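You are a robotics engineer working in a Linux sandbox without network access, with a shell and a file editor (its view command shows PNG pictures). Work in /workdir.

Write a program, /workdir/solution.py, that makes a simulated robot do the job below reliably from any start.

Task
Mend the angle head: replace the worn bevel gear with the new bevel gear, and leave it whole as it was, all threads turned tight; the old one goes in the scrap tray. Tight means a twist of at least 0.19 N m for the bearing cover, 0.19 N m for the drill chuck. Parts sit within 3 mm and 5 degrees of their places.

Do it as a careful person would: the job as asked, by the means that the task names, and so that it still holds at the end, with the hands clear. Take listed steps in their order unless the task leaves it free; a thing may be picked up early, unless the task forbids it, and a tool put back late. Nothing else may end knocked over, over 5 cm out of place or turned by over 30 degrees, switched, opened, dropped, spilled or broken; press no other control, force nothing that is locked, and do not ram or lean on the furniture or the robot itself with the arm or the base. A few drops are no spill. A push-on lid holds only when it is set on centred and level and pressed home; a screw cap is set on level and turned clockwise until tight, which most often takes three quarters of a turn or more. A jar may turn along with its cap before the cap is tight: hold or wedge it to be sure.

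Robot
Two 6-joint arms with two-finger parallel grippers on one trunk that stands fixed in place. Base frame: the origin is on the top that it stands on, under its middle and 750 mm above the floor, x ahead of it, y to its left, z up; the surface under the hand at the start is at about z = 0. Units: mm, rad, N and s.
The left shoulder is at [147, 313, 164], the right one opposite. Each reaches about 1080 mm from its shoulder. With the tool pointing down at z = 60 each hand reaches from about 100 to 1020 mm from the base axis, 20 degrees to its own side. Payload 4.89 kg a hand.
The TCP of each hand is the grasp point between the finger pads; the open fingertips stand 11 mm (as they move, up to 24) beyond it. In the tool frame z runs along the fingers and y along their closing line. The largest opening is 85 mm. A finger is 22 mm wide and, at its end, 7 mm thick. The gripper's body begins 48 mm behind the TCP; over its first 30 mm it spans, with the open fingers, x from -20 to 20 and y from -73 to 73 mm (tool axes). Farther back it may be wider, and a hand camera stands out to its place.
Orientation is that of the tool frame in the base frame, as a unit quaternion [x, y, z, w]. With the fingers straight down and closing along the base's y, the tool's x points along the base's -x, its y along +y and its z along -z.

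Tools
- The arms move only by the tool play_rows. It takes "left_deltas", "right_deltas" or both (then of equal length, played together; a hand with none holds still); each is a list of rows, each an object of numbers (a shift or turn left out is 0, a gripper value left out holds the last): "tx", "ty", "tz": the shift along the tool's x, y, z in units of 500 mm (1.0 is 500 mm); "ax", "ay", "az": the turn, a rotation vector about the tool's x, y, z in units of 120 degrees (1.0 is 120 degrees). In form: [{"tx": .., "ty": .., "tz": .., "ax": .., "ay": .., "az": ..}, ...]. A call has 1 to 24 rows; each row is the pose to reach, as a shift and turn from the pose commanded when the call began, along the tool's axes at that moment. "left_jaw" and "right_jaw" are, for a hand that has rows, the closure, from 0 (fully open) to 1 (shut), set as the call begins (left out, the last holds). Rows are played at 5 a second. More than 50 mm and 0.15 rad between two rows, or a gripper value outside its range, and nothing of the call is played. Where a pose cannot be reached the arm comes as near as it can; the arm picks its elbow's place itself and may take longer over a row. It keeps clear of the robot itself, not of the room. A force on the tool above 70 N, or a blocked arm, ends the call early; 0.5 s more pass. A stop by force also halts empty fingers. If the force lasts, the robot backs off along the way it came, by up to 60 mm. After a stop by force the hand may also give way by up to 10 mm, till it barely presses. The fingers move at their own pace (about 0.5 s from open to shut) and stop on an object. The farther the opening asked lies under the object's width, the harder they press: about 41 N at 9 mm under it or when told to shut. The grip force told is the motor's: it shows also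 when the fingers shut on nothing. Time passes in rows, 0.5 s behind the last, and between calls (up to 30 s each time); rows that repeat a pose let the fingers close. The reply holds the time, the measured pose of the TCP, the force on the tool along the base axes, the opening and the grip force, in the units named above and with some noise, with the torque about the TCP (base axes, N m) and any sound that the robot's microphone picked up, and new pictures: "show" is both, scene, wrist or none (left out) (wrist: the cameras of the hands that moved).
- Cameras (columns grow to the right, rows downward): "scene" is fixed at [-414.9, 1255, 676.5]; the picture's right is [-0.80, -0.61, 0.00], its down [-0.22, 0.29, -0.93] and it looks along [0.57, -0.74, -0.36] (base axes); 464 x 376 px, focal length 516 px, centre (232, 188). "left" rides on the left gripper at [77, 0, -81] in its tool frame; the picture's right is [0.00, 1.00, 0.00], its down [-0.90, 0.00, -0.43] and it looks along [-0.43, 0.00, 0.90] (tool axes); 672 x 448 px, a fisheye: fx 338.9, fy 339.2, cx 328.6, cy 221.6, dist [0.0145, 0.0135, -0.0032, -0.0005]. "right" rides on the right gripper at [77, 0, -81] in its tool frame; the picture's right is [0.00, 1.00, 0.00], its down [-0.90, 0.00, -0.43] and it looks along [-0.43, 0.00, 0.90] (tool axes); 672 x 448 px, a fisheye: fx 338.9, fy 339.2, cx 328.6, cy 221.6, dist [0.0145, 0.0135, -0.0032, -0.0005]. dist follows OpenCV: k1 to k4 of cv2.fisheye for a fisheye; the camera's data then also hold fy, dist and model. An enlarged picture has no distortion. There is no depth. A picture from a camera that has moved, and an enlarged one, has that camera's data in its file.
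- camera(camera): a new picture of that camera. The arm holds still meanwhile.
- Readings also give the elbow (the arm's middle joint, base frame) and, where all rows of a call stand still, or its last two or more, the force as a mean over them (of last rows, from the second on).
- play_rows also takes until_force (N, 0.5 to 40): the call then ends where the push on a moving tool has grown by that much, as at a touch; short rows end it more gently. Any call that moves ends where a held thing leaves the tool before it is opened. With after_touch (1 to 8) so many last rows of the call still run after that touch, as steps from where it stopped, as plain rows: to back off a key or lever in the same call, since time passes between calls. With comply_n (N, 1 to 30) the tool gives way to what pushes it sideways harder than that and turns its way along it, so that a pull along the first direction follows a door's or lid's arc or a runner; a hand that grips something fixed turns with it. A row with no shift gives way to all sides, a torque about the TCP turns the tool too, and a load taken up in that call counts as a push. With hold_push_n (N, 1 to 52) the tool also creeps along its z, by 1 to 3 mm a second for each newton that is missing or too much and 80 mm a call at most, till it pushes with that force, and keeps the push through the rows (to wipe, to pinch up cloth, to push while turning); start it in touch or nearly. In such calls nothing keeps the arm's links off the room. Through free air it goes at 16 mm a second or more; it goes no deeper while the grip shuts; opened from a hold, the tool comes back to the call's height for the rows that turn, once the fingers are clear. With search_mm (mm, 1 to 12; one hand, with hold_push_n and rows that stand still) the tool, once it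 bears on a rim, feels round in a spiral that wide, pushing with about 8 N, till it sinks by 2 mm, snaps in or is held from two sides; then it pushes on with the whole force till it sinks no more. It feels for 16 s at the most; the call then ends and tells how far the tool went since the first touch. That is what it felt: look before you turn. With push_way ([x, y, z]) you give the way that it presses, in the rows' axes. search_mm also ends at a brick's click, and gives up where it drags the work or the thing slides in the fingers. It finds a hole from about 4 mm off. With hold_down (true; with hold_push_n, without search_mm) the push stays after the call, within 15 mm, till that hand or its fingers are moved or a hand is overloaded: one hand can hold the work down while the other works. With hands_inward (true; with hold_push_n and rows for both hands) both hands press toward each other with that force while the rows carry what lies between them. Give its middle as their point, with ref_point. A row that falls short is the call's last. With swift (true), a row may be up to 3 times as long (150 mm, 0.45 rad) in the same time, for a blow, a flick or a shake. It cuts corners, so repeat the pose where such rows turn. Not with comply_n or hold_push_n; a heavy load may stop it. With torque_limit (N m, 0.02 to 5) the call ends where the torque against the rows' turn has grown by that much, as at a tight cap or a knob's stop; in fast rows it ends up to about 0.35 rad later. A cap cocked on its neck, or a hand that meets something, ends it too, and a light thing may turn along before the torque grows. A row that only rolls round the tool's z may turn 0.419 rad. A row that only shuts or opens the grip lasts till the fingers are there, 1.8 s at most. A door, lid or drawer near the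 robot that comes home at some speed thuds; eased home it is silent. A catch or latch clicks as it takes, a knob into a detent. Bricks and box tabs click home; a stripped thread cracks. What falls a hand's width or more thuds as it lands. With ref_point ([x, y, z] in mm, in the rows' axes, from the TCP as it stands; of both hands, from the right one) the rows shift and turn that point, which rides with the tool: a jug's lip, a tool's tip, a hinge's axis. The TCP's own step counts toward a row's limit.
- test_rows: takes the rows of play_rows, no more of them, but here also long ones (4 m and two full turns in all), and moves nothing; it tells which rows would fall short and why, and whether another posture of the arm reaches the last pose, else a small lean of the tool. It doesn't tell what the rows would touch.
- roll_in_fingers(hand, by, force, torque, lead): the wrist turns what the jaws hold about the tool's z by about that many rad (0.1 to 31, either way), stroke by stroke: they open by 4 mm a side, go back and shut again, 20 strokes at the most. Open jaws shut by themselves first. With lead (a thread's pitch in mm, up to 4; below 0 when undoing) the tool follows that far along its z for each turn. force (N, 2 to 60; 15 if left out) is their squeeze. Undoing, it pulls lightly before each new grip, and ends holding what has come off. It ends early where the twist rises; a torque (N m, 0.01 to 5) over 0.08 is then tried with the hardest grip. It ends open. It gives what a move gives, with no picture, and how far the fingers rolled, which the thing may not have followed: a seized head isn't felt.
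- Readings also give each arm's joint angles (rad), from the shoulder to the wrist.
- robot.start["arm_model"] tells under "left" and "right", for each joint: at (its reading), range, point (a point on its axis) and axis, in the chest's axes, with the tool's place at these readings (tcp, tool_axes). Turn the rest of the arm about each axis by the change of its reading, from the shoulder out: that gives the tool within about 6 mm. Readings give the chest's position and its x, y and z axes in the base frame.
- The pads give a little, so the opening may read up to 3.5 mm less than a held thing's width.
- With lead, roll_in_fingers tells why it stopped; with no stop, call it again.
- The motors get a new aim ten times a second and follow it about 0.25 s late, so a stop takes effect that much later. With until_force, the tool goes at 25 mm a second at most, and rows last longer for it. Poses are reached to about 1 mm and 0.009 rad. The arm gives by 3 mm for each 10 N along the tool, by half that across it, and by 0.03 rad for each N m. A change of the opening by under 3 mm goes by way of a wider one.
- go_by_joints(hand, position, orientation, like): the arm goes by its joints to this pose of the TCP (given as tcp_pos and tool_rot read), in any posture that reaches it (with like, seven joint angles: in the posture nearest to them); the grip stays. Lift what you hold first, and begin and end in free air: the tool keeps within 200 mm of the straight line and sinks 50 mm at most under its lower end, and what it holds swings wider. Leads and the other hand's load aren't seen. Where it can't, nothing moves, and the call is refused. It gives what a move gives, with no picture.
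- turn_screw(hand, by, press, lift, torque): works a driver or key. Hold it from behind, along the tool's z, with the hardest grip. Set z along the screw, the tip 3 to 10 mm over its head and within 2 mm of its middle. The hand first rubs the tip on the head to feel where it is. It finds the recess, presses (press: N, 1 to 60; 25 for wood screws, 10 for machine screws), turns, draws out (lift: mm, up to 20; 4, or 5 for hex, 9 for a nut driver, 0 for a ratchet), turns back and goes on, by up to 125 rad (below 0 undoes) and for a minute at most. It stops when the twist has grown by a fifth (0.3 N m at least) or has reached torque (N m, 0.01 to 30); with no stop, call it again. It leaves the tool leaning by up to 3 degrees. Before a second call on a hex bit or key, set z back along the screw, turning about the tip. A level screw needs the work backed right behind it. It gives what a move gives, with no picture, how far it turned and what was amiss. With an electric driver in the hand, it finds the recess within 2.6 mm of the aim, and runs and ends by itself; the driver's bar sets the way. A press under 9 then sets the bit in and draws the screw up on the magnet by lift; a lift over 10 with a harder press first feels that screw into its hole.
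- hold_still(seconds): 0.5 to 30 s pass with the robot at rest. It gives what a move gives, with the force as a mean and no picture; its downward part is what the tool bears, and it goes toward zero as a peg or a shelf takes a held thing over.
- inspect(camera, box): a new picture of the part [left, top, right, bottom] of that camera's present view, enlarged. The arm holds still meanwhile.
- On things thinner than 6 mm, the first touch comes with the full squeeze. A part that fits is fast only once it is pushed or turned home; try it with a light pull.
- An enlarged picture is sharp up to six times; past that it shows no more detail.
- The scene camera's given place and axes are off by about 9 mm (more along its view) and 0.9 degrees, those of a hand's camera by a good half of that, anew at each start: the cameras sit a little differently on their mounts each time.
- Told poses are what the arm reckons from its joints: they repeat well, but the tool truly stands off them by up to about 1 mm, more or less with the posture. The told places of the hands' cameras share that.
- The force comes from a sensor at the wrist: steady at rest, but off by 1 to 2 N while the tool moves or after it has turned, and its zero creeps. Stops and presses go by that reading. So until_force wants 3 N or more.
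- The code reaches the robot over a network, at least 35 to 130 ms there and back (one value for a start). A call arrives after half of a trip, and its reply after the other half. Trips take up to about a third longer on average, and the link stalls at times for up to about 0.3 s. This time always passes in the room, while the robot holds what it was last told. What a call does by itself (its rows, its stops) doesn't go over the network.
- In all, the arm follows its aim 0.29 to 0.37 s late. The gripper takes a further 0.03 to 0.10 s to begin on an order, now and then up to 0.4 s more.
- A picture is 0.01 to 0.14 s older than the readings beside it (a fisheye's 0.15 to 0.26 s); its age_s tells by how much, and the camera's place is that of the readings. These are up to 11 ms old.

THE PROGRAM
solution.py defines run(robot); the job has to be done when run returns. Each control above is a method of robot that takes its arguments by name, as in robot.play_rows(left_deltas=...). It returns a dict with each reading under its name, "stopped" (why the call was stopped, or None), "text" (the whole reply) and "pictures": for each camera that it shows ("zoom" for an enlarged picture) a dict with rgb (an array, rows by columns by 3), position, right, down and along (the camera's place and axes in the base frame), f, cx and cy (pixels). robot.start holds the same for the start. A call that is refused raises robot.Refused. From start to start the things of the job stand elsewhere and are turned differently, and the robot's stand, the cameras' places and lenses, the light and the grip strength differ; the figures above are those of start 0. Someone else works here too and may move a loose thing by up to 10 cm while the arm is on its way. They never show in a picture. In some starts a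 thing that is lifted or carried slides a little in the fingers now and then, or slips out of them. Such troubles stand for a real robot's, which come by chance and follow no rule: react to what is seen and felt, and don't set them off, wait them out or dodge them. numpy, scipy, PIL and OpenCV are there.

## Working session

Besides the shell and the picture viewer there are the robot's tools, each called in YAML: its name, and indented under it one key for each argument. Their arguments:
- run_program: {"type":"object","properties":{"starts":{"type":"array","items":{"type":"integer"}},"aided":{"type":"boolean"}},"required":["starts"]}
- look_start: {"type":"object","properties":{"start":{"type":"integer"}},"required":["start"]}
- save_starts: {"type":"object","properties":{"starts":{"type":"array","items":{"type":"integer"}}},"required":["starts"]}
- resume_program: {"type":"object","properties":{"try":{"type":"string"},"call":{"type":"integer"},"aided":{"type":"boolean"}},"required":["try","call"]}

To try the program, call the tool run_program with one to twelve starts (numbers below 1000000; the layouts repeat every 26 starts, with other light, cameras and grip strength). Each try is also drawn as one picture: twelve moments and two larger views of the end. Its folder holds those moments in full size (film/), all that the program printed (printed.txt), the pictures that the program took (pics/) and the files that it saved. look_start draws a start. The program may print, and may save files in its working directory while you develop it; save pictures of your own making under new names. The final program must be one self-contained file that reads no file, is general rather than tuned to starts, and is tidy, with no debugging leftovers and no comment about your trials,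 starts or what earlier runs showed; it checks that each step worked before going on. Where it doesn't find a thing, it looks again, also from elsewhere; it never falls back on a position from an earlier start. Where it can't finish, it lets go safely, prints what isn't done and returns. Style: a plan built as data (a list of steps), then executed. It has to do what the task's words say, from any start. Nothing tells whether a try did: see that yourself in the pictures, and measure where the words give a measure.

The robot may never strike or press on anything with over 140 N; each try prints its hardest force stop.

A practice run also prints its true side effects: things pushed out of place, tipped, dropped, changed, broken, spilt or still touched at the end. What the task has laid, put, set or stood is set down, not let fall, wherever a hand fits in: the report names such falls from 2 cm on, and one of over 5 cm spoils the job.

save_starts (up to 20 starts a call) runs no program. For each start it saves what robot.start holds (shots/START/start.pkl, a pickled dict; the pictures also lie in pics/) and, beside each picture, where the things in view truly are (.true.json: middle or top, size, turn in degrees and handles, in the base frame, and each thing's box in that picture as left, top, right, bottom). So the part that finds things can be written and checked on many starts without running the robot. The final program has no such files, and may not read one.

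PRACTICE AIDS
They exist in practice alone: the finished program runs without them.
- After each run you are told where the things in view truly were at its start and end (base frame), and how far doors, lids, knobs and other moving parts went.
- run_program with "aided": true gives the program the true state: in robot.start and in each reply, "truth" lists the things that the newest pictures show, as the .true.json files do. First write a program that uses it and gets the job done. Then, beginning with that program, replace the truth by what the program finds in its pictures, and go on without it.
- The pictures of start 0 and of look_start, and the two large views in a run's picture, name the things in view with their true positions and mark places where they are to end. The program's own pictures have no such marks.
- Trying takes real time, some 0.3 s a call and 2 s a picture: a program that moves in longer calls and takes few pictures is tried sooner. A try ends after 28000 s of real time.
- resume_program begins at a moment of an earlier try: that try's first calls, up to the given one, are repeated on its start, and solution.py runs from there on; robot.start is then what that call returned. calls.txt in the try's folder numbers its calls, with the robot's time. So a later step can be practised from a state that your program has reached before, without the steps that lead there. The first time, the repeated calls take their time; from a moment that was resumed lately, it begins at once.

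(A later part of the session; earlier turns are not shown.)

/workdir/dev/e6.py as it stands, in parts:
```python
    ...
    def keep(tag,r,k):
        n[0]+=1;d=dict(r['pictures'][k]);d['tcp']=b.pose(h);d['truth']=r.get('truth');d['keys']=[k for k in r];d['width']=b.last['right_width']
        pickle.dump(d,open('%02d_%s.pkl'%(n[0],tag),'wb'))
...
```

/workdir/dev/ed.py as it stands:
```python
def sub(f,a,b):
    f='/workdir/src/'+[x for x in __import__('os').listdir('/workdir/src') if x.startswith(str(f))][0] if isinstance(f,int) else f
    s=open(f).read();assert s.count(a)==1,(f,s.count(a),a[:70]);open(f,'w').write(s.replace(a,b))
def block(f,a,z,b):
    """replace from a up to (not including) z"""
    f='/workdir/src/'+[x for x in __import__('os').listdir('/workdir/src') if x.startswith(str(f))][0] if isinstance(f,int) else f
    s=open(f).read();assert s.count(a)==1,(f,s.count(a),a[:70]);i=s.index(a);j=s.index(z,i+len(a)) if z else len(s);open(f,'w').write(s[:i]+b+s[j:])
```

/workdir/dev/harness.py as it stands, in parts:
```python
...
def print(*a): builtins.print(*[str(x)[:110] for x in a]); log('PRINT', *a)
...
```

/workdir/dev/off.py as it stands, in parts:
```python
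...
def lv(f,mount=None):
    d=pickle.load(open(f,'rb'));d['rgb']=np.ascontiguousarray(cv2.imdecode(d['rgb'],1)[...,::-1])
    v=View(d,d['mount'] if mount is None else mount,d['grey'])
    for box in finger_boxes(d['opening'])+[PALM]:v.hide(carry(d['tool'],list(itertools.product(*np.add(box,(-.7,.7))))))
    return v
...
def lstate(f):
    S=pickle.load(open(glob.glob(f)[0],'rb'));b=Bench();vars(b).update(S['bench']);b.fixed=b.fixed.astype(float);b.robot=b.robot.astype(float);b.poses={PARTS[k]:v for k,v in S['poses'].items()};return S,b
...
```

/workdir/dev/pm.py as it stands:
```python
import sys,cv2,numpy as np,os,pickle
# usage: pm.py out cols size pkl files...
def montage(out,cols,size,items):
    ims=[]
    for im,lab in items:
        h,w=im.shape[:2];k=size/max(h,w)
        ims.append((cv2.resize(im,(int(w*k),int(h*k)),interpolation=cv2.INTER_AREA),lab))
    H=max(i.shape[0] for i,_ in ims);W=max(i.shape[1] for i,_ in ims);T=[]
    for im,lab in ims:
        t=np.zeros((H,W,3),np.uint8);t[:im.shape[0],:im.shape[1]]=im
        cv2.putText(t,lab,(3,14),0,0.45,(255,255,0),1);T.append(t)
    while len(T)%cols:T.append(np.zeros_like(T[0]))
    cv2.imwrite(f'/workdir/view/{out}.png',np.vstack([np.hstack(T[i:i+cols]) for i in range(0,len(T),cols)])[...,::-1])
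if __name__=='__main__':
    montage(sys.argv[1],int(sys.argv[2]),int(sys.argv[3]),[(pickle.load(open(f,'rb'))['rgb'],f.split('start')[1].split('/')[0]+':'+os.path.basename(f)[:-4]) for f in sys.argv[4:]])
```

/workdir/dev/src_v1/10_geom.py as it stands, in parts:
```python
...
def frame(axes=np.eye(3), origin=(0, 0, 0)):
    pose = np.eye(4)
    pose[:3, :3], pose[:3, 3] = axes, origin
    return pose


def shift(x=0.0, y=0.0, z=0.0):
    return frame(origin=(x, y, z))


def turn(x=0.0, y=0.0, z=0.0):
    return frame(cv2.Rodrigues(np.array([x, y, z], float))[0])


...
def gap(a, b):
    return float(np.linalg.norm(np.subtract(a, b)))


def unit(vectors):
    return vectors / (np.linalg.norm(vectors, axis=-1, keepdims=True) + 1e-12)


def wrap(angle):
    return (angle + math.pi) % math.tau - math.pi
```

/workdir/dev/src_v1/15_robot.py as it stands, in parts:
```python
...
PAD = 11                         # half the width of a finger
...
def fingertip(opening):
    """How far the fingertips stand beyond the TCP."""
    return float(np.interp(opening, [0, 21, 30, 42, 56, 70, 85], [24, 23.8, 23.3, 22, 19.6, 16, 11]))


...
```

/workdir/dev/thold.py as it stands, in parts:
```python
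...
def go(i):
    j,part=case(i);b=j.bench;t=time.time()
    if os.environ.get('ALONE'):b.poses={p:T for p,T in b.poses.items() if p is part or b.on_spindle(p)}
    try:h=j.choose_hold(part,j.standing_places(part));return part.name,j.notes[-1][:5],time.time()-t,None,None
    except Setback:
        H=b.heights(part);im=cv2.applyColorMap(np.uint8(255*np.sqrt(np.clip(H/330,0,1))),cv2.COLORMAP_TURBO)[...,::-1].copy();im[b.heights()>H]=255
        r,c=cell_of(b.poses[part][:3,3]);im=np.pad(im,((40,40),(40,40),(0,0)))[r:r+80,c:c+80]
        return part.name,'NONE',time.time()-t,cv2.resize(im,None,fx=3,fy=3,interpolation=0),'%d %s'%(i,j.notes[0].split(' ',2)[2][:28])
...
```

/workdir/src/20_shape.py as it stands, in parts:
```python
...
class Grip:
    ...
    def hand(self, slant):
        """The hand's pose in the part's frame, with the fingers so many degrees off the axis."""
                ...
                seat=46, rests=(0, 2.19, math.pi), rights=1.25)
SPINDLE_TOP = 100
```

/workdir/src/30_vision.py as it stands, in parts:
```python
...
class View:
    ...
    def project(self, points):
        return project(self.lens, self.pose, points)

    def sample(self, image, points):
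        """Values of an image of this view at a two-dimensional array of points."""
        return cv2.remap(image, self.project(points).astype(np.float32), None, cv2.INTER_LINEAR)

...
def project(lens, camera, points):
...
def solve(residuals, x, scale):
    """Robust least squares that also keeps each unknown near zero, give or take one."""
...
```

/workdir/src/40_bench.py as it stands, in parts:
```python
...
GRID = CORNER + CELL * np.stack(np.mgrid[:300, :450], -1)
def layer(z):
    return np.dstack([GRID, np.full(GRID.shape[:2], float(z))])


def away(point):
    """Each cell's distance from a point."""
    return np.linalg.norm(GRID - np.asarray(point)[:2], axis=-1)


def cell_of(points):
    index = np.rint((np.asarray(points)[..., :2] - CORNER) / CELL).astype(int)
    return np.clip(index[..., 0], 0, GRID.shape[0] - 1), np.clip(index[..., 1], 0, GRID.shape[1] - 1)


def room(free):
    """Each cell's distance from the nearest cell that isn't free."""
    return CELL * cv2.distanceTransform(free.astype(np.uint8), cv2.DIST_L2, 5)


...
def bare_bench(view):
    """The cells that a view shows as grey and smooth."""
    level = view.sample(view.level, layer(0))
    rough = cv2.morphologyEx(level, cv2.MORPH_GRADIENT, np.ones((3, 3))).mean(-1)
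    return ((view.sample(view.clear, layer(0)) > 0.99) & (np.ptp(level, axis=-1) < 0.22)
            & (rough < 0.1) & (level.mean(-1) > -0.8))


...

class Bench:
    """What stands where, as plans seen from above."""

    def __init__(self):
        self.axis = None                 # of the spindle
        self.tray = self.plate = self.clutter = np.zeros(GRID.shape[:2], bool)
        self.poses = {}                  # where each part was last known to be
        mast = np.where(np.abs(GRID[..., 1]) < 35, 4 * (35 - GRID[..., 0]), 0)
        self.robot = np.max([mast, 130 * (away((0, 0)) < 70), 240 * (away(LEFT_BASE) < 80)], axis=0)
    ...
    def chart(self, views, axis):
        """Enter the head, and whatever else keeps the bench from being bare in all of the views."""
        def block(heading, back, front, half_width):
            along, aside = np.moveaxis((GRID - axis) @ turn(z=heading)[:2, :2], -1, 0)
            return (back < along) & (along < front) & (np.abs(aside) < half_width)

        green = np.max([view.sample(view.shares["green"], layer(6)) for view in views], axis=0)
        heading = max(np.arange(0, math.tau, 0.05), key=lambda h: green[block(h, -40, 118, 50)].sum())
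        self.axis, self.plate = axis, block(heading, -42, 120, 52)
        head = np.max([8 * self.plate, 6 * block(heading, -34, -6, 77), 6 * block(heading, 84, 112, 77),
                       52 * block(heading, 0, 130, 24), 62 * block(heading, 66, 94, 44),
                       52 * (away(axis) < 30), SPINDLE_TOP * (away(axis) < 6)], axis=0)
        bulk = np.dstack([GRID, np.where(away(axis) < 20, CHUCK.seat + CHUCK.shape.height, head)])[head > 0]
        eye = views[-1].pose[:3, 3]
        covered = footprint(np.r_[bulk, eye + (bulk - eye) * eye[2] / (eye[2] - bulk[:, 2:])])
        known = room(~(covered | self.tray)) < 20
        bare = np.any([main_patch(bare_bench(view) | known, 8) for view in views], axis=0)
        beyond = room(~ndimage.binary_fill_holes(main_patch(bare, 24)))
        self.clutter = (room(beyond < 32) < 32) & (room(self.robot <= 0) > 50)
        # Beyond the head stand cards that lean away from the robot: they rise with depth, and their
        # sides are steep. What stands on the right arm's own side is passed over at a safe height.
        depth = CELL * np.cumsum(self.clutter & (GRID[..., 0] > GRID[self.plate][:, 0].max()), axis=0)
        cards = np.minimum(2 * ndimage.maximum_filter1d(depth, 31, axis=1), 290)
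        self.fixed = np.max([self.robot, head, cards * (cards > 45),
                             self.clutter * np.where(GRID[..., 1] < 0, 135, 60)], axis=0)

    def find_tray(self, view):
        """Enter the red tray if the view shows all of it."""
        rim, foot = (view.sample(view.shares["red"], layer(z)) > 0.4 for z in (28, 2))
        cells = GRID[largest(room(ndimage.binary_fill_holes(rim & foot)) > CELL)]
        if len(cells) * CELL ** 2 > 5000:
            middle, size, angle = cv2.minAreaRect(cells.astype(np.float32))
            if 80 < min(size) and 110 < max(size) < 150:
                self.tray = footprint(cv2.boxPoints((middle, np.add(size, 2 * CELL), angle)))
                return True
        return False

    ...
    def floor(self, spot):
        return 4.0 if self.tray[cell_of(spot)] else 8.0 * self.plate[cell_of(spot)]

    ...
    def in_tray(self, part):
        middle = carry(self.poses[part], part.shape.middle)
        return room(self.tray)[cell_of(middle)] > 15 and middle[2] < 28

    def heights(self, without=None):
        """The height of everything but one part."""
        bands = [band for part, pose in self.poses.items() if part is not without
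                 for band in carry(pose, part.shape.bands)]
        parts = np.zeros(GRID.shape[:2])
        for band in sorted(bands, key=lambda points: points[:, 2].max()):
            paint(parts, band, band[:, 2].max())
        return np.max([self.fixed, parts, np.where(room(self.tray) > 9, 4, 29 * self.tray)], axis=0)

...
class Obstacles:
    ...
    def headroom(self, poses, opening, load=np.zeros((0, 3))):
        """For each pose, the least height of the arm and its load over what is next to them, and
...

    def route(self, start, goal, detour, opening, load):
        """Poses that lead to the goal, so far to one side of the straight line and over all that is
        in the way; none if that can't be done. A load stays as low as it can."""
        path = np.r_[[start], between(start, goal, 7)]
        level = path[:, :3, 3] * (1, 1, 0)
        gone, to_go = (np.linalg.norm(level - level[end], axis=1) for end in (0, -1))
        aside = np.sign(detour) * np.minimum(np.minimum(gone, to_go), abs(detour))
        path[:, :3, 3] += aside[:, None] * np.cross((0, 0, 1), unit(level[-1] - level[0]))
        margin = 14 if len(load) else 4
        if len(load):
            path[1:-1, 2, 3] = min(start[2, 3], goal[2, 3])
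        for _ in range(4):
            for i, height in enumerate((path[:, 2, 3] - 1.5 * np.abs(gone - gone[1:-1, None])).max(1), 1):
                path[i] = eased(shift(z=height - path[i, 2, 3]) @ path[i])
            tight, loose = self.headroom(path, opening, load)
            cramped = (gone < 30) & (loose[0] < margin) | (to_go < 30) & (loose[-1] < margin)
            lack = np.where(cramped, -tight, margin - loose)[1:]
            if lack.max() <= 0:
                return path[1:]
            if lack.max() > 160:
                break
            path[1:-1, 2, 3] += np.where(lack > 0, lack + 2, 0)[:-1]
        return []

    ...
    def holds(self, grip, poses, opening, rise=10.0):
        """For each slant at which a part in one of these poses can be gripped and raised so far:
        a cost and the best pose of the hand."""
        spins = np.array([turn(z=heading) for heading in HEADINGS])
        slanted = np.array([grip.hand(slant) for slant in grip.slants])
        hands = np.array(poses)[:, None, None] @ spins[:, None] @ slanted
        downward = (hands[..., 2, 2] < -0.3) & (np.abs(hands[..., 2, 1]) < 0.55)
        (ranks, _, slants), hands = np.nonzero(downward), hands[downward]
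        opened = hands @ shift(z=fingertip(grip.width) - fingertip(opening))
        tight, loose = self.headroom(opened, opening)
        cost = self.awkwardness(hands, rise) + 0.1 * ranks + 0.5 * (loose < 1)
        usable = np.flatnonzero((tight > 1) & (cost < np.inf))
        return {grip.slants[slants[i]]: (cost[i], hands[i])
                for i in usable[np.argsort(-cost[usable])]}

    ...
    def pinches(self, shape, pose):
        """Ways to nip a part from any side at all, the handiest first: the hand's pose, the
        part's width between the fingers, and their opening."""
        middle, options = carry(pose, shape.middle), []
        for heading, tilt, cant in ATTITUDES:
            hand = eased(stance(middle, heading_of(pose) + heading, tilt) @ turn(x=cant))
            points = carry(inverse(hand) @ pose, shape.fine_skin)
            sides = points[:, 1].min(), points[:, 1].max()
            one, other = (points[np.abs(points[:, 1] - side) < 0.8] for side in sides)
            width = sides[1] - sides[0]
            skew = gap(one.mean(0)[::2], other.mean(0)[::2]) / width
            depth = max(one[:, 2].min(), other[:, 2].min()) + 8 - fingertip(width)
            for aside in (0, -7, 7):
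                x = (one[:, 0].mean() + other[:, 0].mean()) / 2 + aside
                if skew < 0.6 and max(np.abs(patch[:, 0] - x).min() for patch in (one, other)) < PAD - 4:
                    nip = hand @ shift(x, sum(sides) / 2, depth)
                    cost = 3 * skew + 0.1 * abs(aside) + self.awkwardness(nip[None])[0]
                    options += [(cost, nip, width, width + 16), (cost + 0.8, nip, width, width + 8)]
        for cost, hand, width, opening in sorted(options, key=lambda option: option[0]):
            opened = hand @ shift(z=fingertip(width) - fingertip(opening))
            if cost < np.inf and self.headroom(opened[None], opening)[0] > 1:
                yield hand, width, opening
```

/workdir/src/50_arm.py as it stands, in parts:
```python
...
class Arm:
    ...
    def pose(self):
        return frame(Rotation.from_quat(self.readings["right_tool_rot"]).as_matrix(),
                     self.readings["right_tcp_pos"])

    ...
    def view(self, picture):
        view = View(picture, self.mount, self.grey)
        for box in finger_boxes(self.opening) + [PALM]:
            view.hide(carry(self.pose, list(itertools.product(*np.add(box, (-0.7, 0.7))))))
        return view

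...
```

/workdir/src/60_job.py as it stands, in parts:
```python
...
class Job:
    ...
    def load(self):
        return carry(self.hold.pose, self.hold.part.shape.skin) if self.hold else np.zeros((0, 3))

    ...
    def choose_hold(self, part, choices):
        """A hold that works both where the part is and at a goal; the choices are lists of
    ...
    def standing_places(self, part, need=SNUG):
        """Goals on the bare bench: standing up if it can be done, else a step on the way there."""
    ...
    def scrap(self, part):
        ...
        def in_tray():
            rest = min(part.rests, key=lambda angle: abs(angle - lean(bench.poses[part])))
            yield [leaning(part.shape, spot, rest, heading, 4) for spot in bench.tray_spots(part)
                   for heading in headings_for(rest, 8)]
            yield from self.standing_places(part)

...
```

View /workdir/view/a.png

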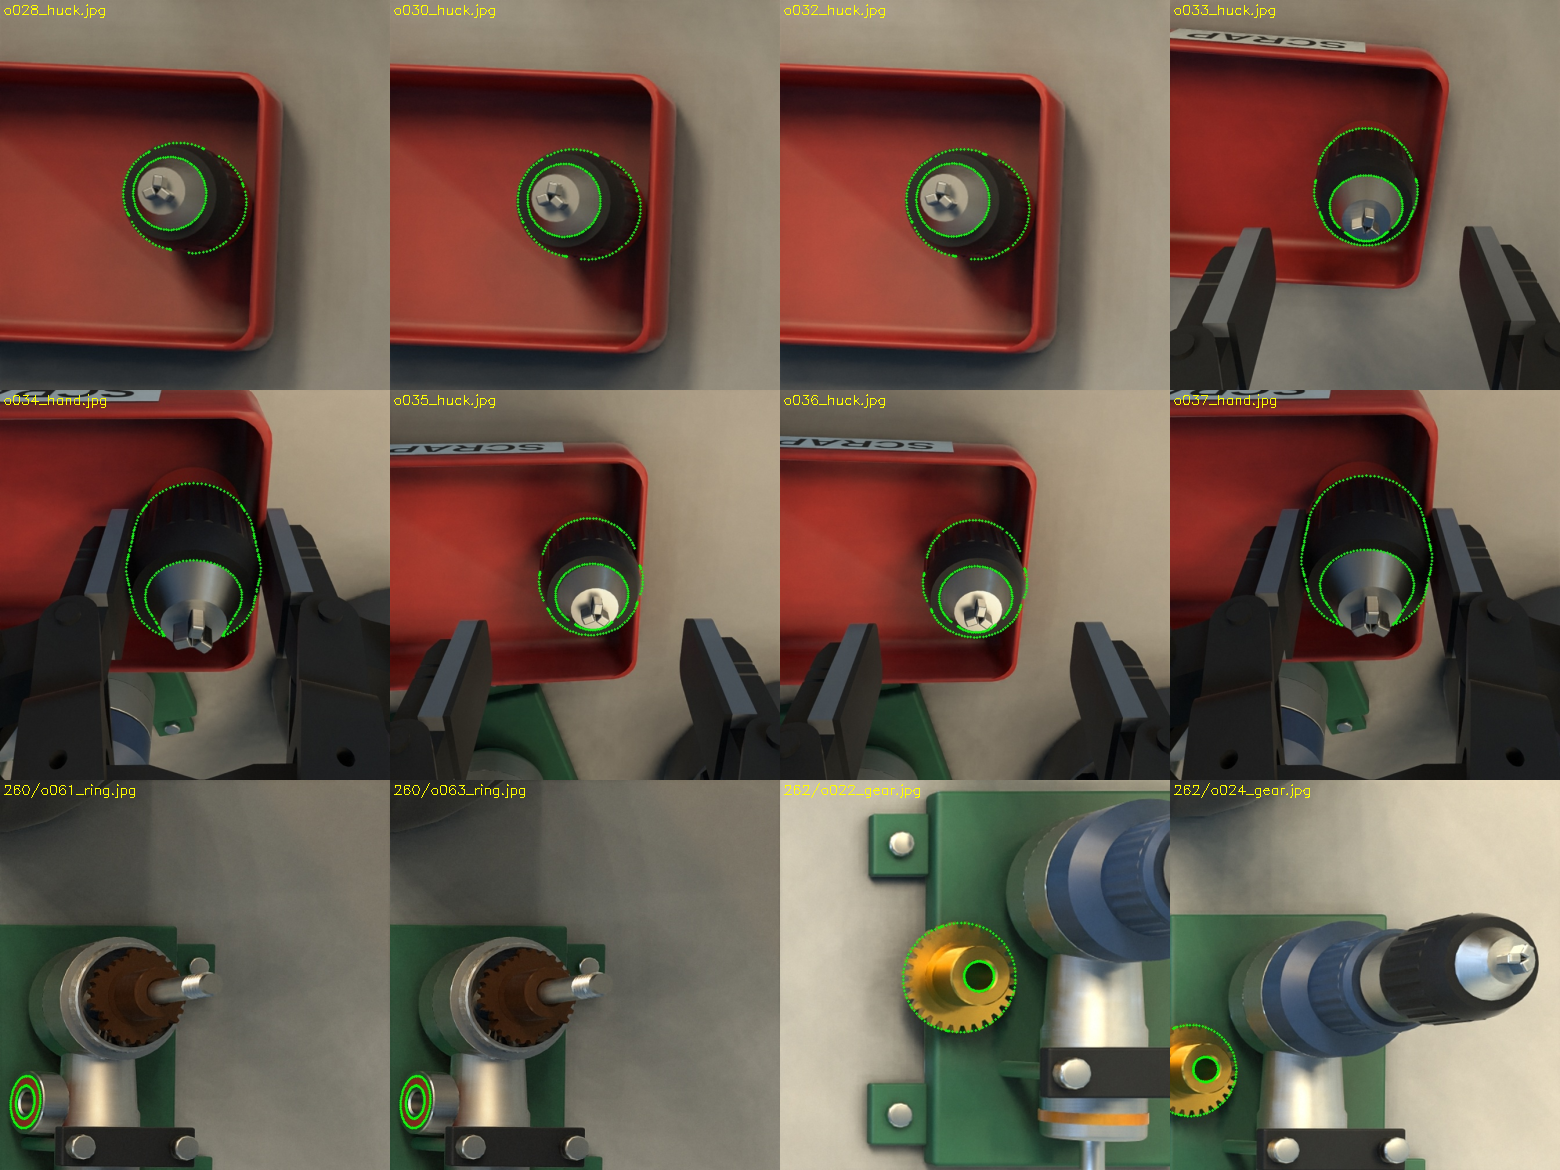

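```bash
cd /workdir; cat > dev/thead.py <<'E'
import sys; sys.path.insert(0,'/workdir/dev')
from off import *
def pick(d,n):
    out=[]
    S,b=lstate(d+'/state04*')
    for f in sorted(glob.glob(d+'/v*.pkl'))[8:]:
        D=pickle.load(open(f,'rb'))
        if 'dist' in D:continue
        cam=frame(np.c_[D["right"],D["down"],D["along"]],D["position"])@D['mount']
        u=project(D,cam,np.array([*(b.axis+(85,-20)),40]))
        if (u>30).all() and (u<np.array([2*D['cx'],2*D['cy']])-30).all():out.append((f,b.axis,cam[:3,3]-[*b.axis,0]))
    return out
def wire(v,axis,boxes):
    im=v.lens['rgb'].copy()
    for x0,x1,h,z0,z1 in boxes:
        P=np.array([[x,y,z] for x in(x0,x1) for y in(-h,h) for z in(z0,z1)],float)+[*axis,0];U=v.project(P).round().astype(int)
        for i in range(8):
            for k in(1,2,4):
                if not i&k:cv2.line(im,tuple(map(int,U[i])),tuple(map(int,U[i|k])),(255,0,255),1)
    return im
if __name__=='__main__':
    R=sum((pick(d,0) for d in sorted(glob.glob('/workdir/runs/02[13]_*'))),[]);keep=[]
    for r in R:
        if all(gap(r[2],k[2])>70 for k in keep):keep.append(r)
    pickle.dump(keep,open('/tmp/keep.pkl','wb'))
    for k in keep:print(k)
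    montage('a',4,390,[(lv(f).lens['rgb'],str(i)) for i,(f,a,c) in enumerate(keep[:16])])
E
python3 dev/thead.py
```

```text
('/workdir/runs/021_start322/v012.pkl', array([222.58, 360.03]), array([-23.17, -86.06, 264.68]))
('/workdir/runs/021_start322/v018.pkl', array([222.58, 360.03]), array([  -8.42, -255.15,   94.6 ]))
('/workdir/runs/021_start322/v046.pkl', array([222.58, 360.03]), array([  44.61, -190.14,  494.9 ]))
('/workdir/runs/021_start322/v060.pkl', array([222.58, 360.03]), array([-162.92, -195.26,  117.8 ]))
('/workdir/runs/021_start323/v026.pkl', array([221.83, 460.03]), array([-140.61, -272.02,  119.42]))
('/workdir/runs/021_start324/v072.pkl', array([221.92, 460.77]), array([  52.61, -295.72,  495.61]))
('/workdir/runs/021_start325/v045.pkl', array([222.22, 359.45]), array([-111.45, -124.82,  154.29]))
('/workdir/runs/021_start325/v079.pkl', array([222.22, 359.45]), array([ 55.21, -77.  , 464.32]))
('/workdir/runs/021_start325/v092.pkl', array([222.22, 359.45]), array([ 245.64, -202.64,  461.4 ]))
('/workdir/runs/021_start328/v042.pkl', array([221.91, 459.77]), array([  90.04, -148.46,  171.86]))
('/workdir/runs/021_start331/v024.pkl', array([221.24, 359.87]), array([ 129.43, -521.42,   99.89]))
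('/workdir/runs/023_start260/v036.pkl', array([221.83, 459.07]), array([ -67.04, -334.62,  121.87]))
('/workdir/runs/023_start266/v066.pkl', array([223.08, 459.65]), array([  23.19, -167.81,  156.71]))
('/workdir/runs/023_start266/v090.pkl', array([223.08, 459.65]), array([  57.41, -307.72,  103.05]))
```

View /workdir/view/a.png

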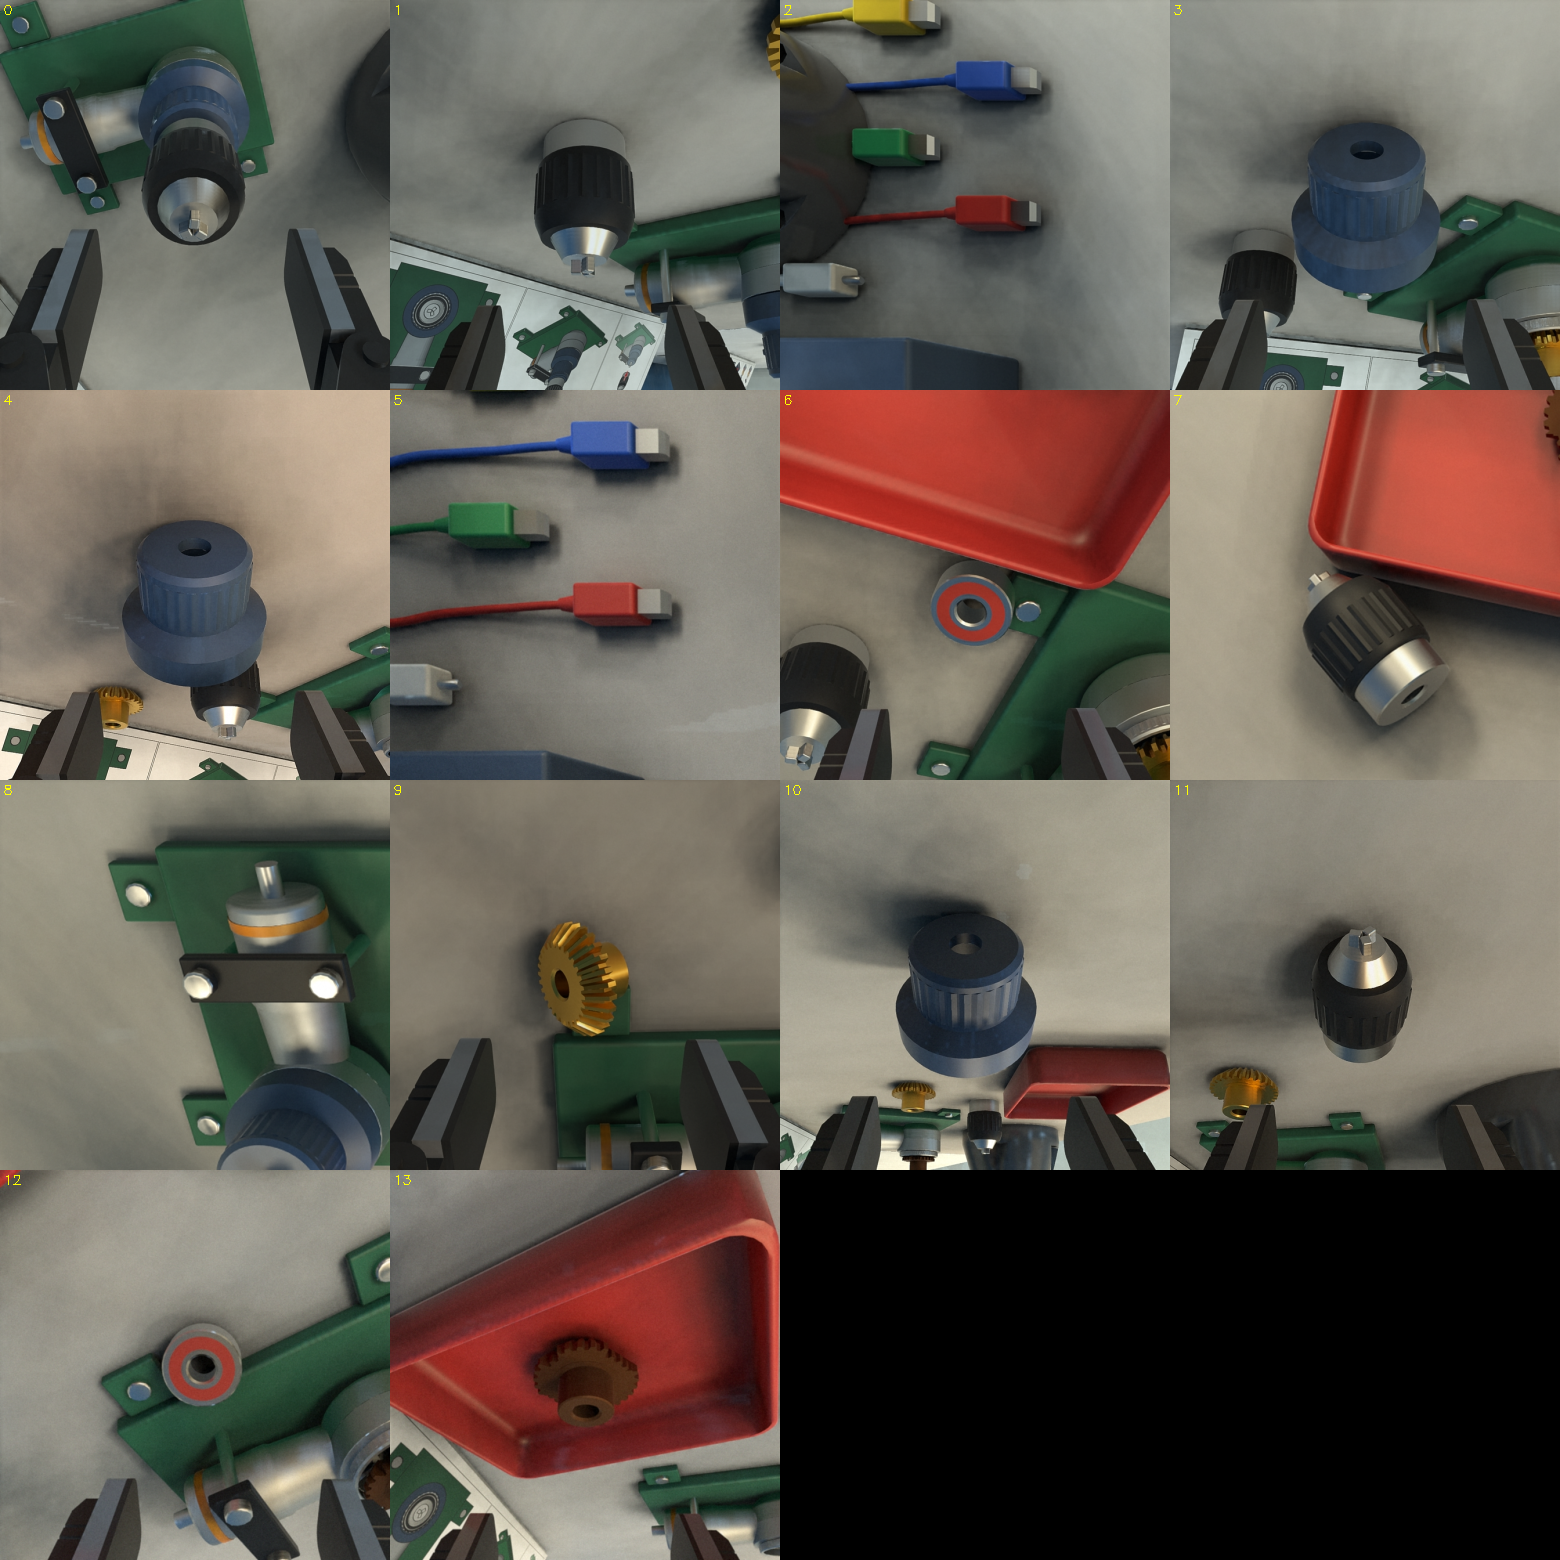

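```bash
cd /workdir; python3 - <<'E'
import sys; sys.path.insert(0,'dev')
from thead import *
keep=pickle.load(open('/tmp/keep.pkl','rb'))
V=[(lv(keep[i][0]),keep[i][1]) for i in (0,8)]+[(lv('runs/023_start262/v022.pkl'),np.array([222,460.]))]
def ray(v,axis,u):
    k=v.lens['rgb'].shape[0]/390;d=v.pose[:3,:3]@[(u[0]*k-v.lens['cx'])/v.lens['f'],(u[1]*k-v.lens['cy'])/v.lens['f'],1];return v.pose[:3,3]-[*axis,0],unit(d)
def tri(*R):
    A=sum(np.eye(3)-np.outer(d,d) for o,d in R);return np.linalg.solve(A,sum((np.eye(3)-np.outer(d,d))@o for o,d in R))
print('bolt near',tri(ray(*V[0],(54,109)),ray(*V[1],(326,205)),ray(*V[2],(290,293))))
print('bolt far',tri(ray(*V[0],(87,185)),ray(*V[1],(198,206))))
B=[(-40,118,50,0,10),(70,88,33,52,57),(28,112,20,31,31),(88,112,70,0,6),(-34,-10,70,0,6),(112,128,4,31,31)]
montage('a',3,520,[(wire(v,a,B),'') for v,a in V])
E
```

```text
bolt near [ 66.64 -23.62  53.72]
bolt far [66.18 22.69 55.21]
```

View /workdir/view/a.png

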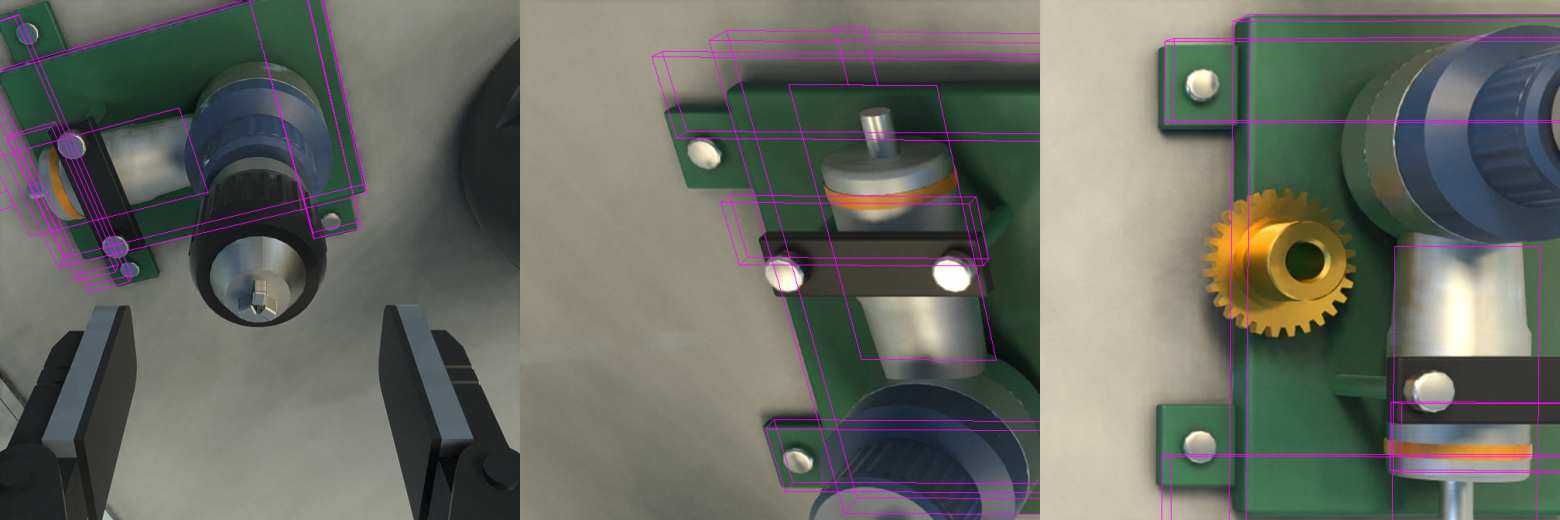

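```bash
cd /workdir; python3 - <<'E'
import sys; sys.path.insert(0,'dev')
from thead import *
keep=pickle.load(open('/tmp/keep.pkl','rb'))
V=[(lv(keep[i][0]),keep[i][1]) for i in (0,8,12,3,9)]+[(lv('runs/023_start262/v022.pkl'),np.array([222,460.]))]
B=[(-40,105,50,0,10),(58,75,31,46,51),(28,92,19,28,28),(73,98,72,0,6),(-33,-8,72,0,6),(92,107,4,28,28)]
montage('a',3,520,[(wire(v,a,B),'') for v,a in V])
E
cat dev/tchart.py
```

```text
import sys; sys.path.insert(0,'/workdir/dev')
from off import *
it=[];R=[]
for f in sorted(glob.glob('runs/%s/state03*'%sys.argv[1])):
    d=os.path.dirname(f);S,b=lstate(f);vs=[v for v in (lv(d+'/v%03d.pkl'%i,S['mount']) for i in (2,3,4)) if 'dist' in v.lens]
    t=vs[-1].lens['truth'].get('leaflet')
    if not t:continue
    b.chart(vs,b.axis)
    if not R:print(t)
    w,dp,h=t['size'];u,s=np.meshgrid(np.linspace(-.5,.5,60),np.linspace(0,1,30))
    P=carry(shift(*t['centre'][:2])@turn(z=math.radians(t['yaw'])),np.dstack([u*w,-dp/2+s*h*.6,s*h]).reshape(-1,3))
    P=P[P[:,1]<620];miss=P[:,2]-Obstacles(b.fixed).tight[cell_of(P)]
    near=(away(b.axis)<220)&(GRID[...,0]>130)&(GRID[...,0]<330)
    im=mapim(b,vs[1]);im[cell_of(P[miss>3])]=(255,0,0);R.append((miss.max(),(b.clutter&near).sum(),d,im))
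R.sort(key=lambda r:-r[0]);print([(r[2][5:].replace('_start','/'),round(r[0])) for r in R if r[0]>3],len(R));print([(r[2][5:],int(r[1])) for r in R if r[1]])
montage('a',4,450,[(r[3],r[2][5:]) for r in R[:8]+[r for r in R if r[1]][:4]])
```

View /workdir/view/a.png

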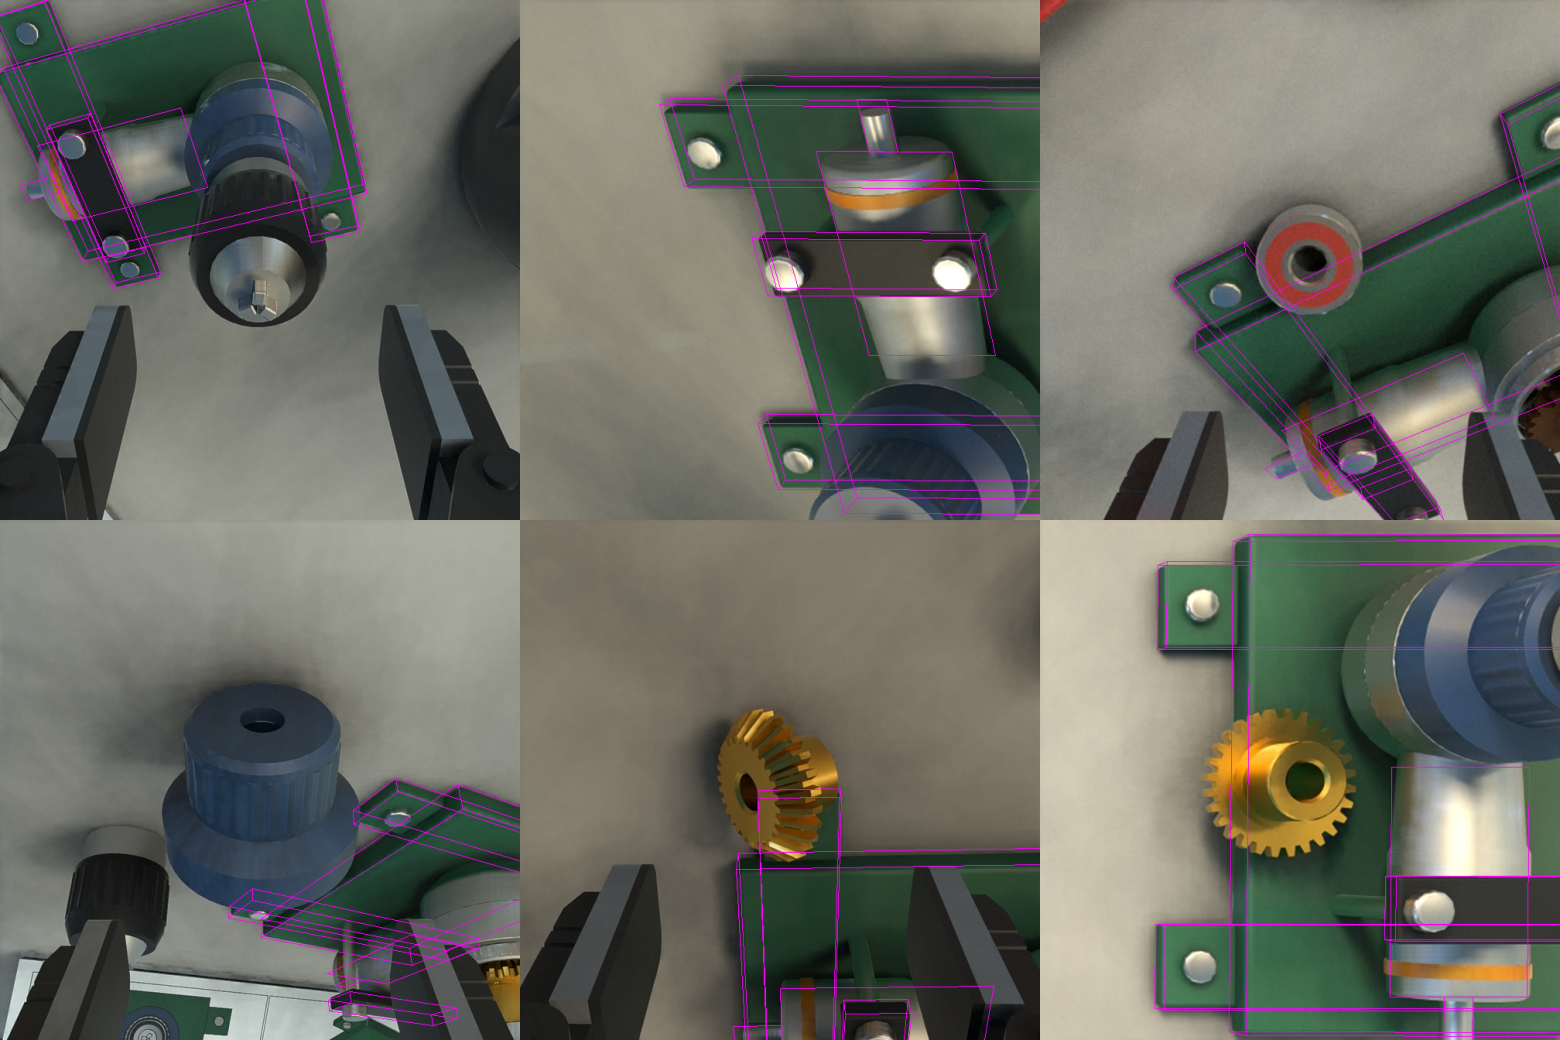

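```bash
cd /workdir; python3 - <<'E'
import sys; sys.path.insert(0,'dev')
from ed import *
block(40,'''        def block(heading, back, front, half_width):''','''        bulk = np.dstack''','''        green = np.max([view.sample(view.shares["green"], layer(8)) for view in views], axis=0)
        near = away(axis) < 130
        heading = max(np.arange(0, math.tau, 0.02),
                      key=lambda h: green[near] @ (head_heights(GRID[near] - axis, h) > 0))
        head = head_heights(GRID - axis, heading)
        self.axis, self.plate = axis, head >= PLATE_TOP
''')
sub(40,'''class Bench:''','''def head_heights(offsets, heading):
    """The height of the emptied head and its stand at these offsets from the spindle."""
    along, aside = np.moveaxis(offsets @ turn(z=heading)[:2, :2], -1, 0)
    blocks = [top * ((back < along) & (along < front) & (np.abs(aside) < half_width))
              for back, front, half_width, top in HEAD_BLOCKS]
    drums = [top * (np.hypot(along, aside) < radius) for radius, top in HEAD_DRUMS]
    return np.max(blocks + drums, axis=0)


class Bench:''')
sub(40,"else 8.0 * self.plate[cell_of(spot)]","else PLATE_TOP * self.plate[cell_of(spot)]")
sub(40,"return 4.0 if self.tray","return TRAY_FLOOR if self.tray")
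sub(40,"np.where(room(self.tray) > 9, 4, 29 * self.tray)], axis=0)","tray], axis=0)")
sub(40,"        return np.max([self.fixed, parts, ","        tray = np.where(room(self.tray) > 9, TRAY_FLOOR, (TRAY_RIM + 1) * self.tray)\n        return np.max([self.fixed, parts, ")
sub(40,"for z in (28, 2))","for z in (TRAY_RIM, 2))")
sub(40,"and middle[2] < 28","and middle[2] < TRAY_RIM")
sub(60,"rest, heading, 4) for spot","rest, heading, TRAY_FLOOR) for spot")
sub(20,'''SPINDLE_TOP = 100
''','''
SPINDLE_TOP, PLATE_TOP, TRAY_FLOOR, TRAY_RIM = 100, 10, 4, 28
HEAD_DRUMS = [(30, 52), (6, SPINDLE_TOP)]                  # radius, top
HEAD_BLOCKS = [(-41, 105, 51, PLATE_TOP),                  # back, front, half width, top
               (-34, -7, 73, 8), (72, 99, 73, 8),          # the plate's lugs
               (0, 93, 20, 48), (0, 108, 5, 33),           # the neck and its shaft
               (57, 76, 32, 56)]                           # the clamp
''')
sub(40,'''    def route(self, start, goal, detour, opening, load):''','''    def finger_room(self, hands, width, opening):
        """The headroom of fingers that shut from the opening to this width."""
        tips = fingertip(opening)
        pads = itertools.product((-PAD, 0, PAD), (-width / 2 - 3, width / 2 + 3), (tips, tips - 20))
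        return self.headroom(hands @ shift(z=fingertip(width) - tips), opening, list(pads))

    def route(self, start, goal, detour, opening, load):''')
sub(40,'''        opened = hands @ shift(z=fingertip(grip.width) - fingertip(opening))
        tight, loose = self.headroom(opened, opening)
''','''        tight, loose = self.finger_room(hands, grip.width, opening)
''')
sub(40,'''            opened = hand @ shift(z=fingertip(width) - fingertip(opening))
            if cost < np.inf and self.headroom(opened[None], opening)[0] > 1:
''','''            if cost < np.inf and self.finger_room(hand[None], width, opening)[0] > 1:
''')
sub('/workdir/dev/thold.py',"    try:h=j.choose_hold(part,j.standing_places(part));return part.name,j.notes[-1][:5],time.time()-t,None,None\n    except Setback:\n","    if j.choose_hold(part,j.standing_places(part)):return part.name,j.notes[-1][:5],time.time()-t,None,None\n    else:\n")
E
python3 - <<'E'
import sys; sys.path.insert(0,'dev')
from off import *
import off
H=[];hh=off.head_heights
def spy(o,h):
    if o.ndim==3:H.append(wrap(h))
    return hh(o,h)
off.head_heights=spy
for f in sorted(glob.glob('runs/0[12][0-9]_*/state03*')):
    d=os.path.dirname(f)
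    try:S,b=lstate(f);vs=[v for v in (lv(d+'/v%03d.pkl'%i,S['mount']) for i in (2,3,4)) if 'dist' in v.lens];b.chart(vs,b.axis)
    except Exception as e:print(d,e)
print(len(H),np.percentile(H,[0,5,50,95,100]))
E
python3 dev/tchart.py '0[12][014569]_*'
```

```text
87 [-0.08 -0.06 -0.04  0.    0.  ]
{'name': 'leaflet', 'centre': [465.0, 378.0, 133.0], 'size': [420.0, 193.0, 265.0], 'yaw': -94.0, 'tilt': 0, 'foot_top_z': [0.0, 265.0]}
[('020/319', 46), ('020/316', 37), ('020/312', 27), ('015/271', 27), ('019/271', 27), ('014/21', 18), ('016/280', 18), ('020/317', 18), ('021/329', 18), ('015/264', 18), ('014/15', 9), ('014/5', 9), ('015/260', 9), ('015/261', 9), ('015/262', 9), ('015/270', 9), ('016/278', 9), ('016/285', 9), ('019/1', 9), ('019/299', 9), ('020/313', 9), ('021/322', 9), ('021/330', 9), ('021/333', 9), ('015/267', 9), ('019/293', 9), ('020/310', 9), ('020/318', 9)] 61
[]
```

```bash
cd /workdir; python3 - <<'E'
import sys; sys.path.insert(0,'dev')
from off import *
R=[]
for f in sorted(glob.glob('runs/0[12][0-9]_*/state03*')):
    d=os.path.dirname(f)
    S,b=lstate(f);vs=[v for v in (lv(d+'/v%03d.pkl'%i,S['mount']) for i in (2,3,4)) if 'dist' in v.lens]
    near=away(b.axis)<130;hs=np.arange(-.3,.3,.02);M=np.array([head_heights(GRID[near]-b.axis,h)>0 for h in hs])
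    G=[v.sample(v.shares['green'],layer(8))[near] for v in vs];B=[bare_bench(v)[near] for v in vs]
    R.append([hs[(M@x).argmax()] for x in (np.max(G,0),np.max(G,0)-np.max(B,0),G[-1],G[-1]-B[-1],G[-1]**3-.3*B[-1])])
print(np.percentile(R,[0,5,50,95,100],axis=0).T)
E
```

```text
[[-0.08 -0.07 -0.04  0.    0.  ]
 [-0.08 -0.06 -0.04  0.    0.  ]
 [-0.04 -0.04 -0.02  0.01  0.02]
 [-0.04 -0.04 -0.02  0.01  0.02]
 [-0.04 -0.04  0.    0.02  0.02]]
```

View /workdir/view/a.png

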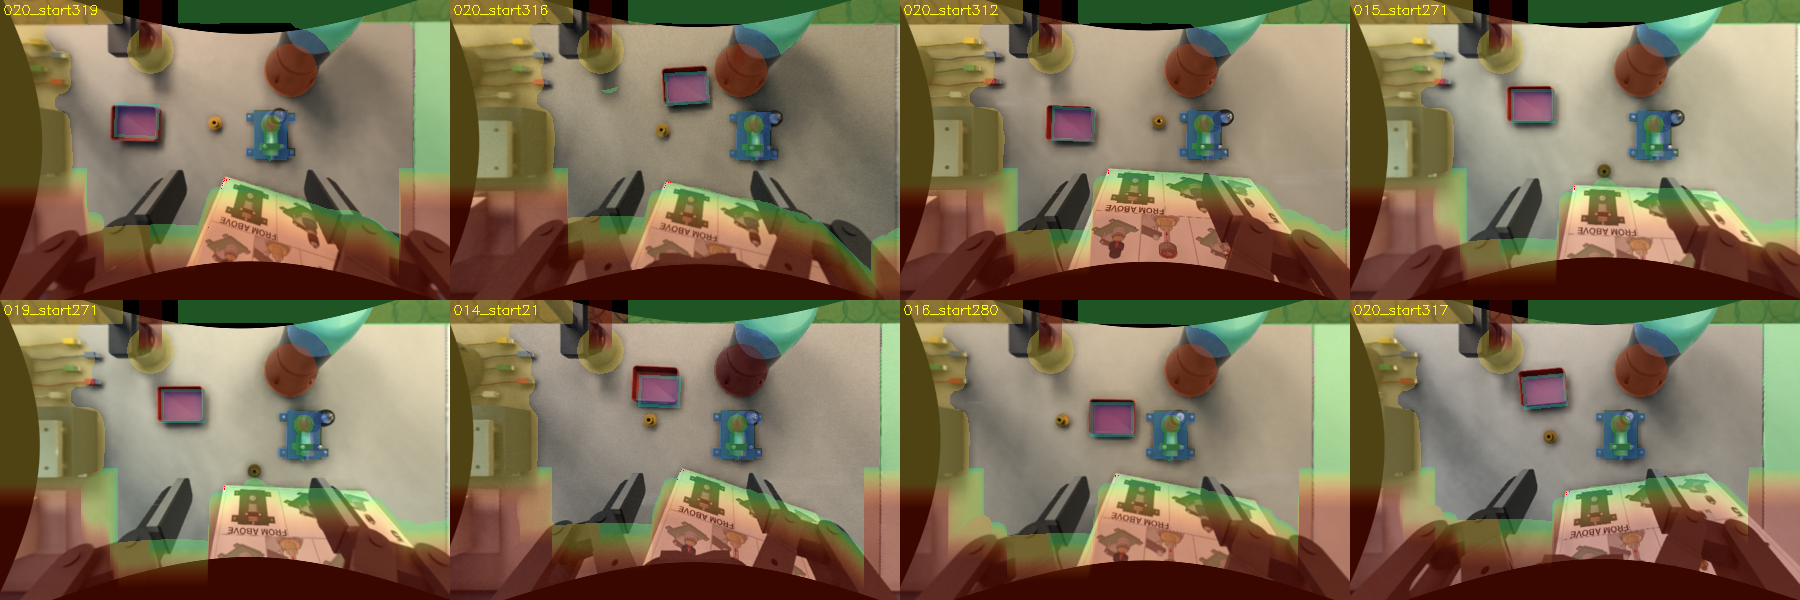

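```bash
cd /workdir; python3 - <<'E'
import sys; sys.path.insert(0,'dev')
from ed import *
sub(40,'''        green = np.max([view.sample(view.shares["green"], layer(8)) for view in views], axis=0)
        near = away(axis) < 130
''','''        green, near = views[-1].sample(views[-1].shares["green"], layer(8)), away(axis) < 130
''')
E
time python3 dev/thold.py 312
```

```text
[(('ball bearing', 'FELL '), 52), (('ball bearing', 'NONE'), 5), (('ball bearing', 'pinch'), 21), (('bearing cover', 'FELL '), 69), (('bearing cover', 'NONE'), 1), (('bearing cover', 'pinch'), 8), (('drill chuck', 'FELL '), 62), (('drill chuck', 'NONE'), 3), (('drill chuck', 'pinch'), 13), (('worn bevel gear', 'FELL '), 54), (('worn bevel gear', 'NONE'), 2), (('worn bevel gear', 'pinch'), 22)] 14.441476106643677
real	7m6.385s
user	11m59.962s
sys	0m1.505s
```

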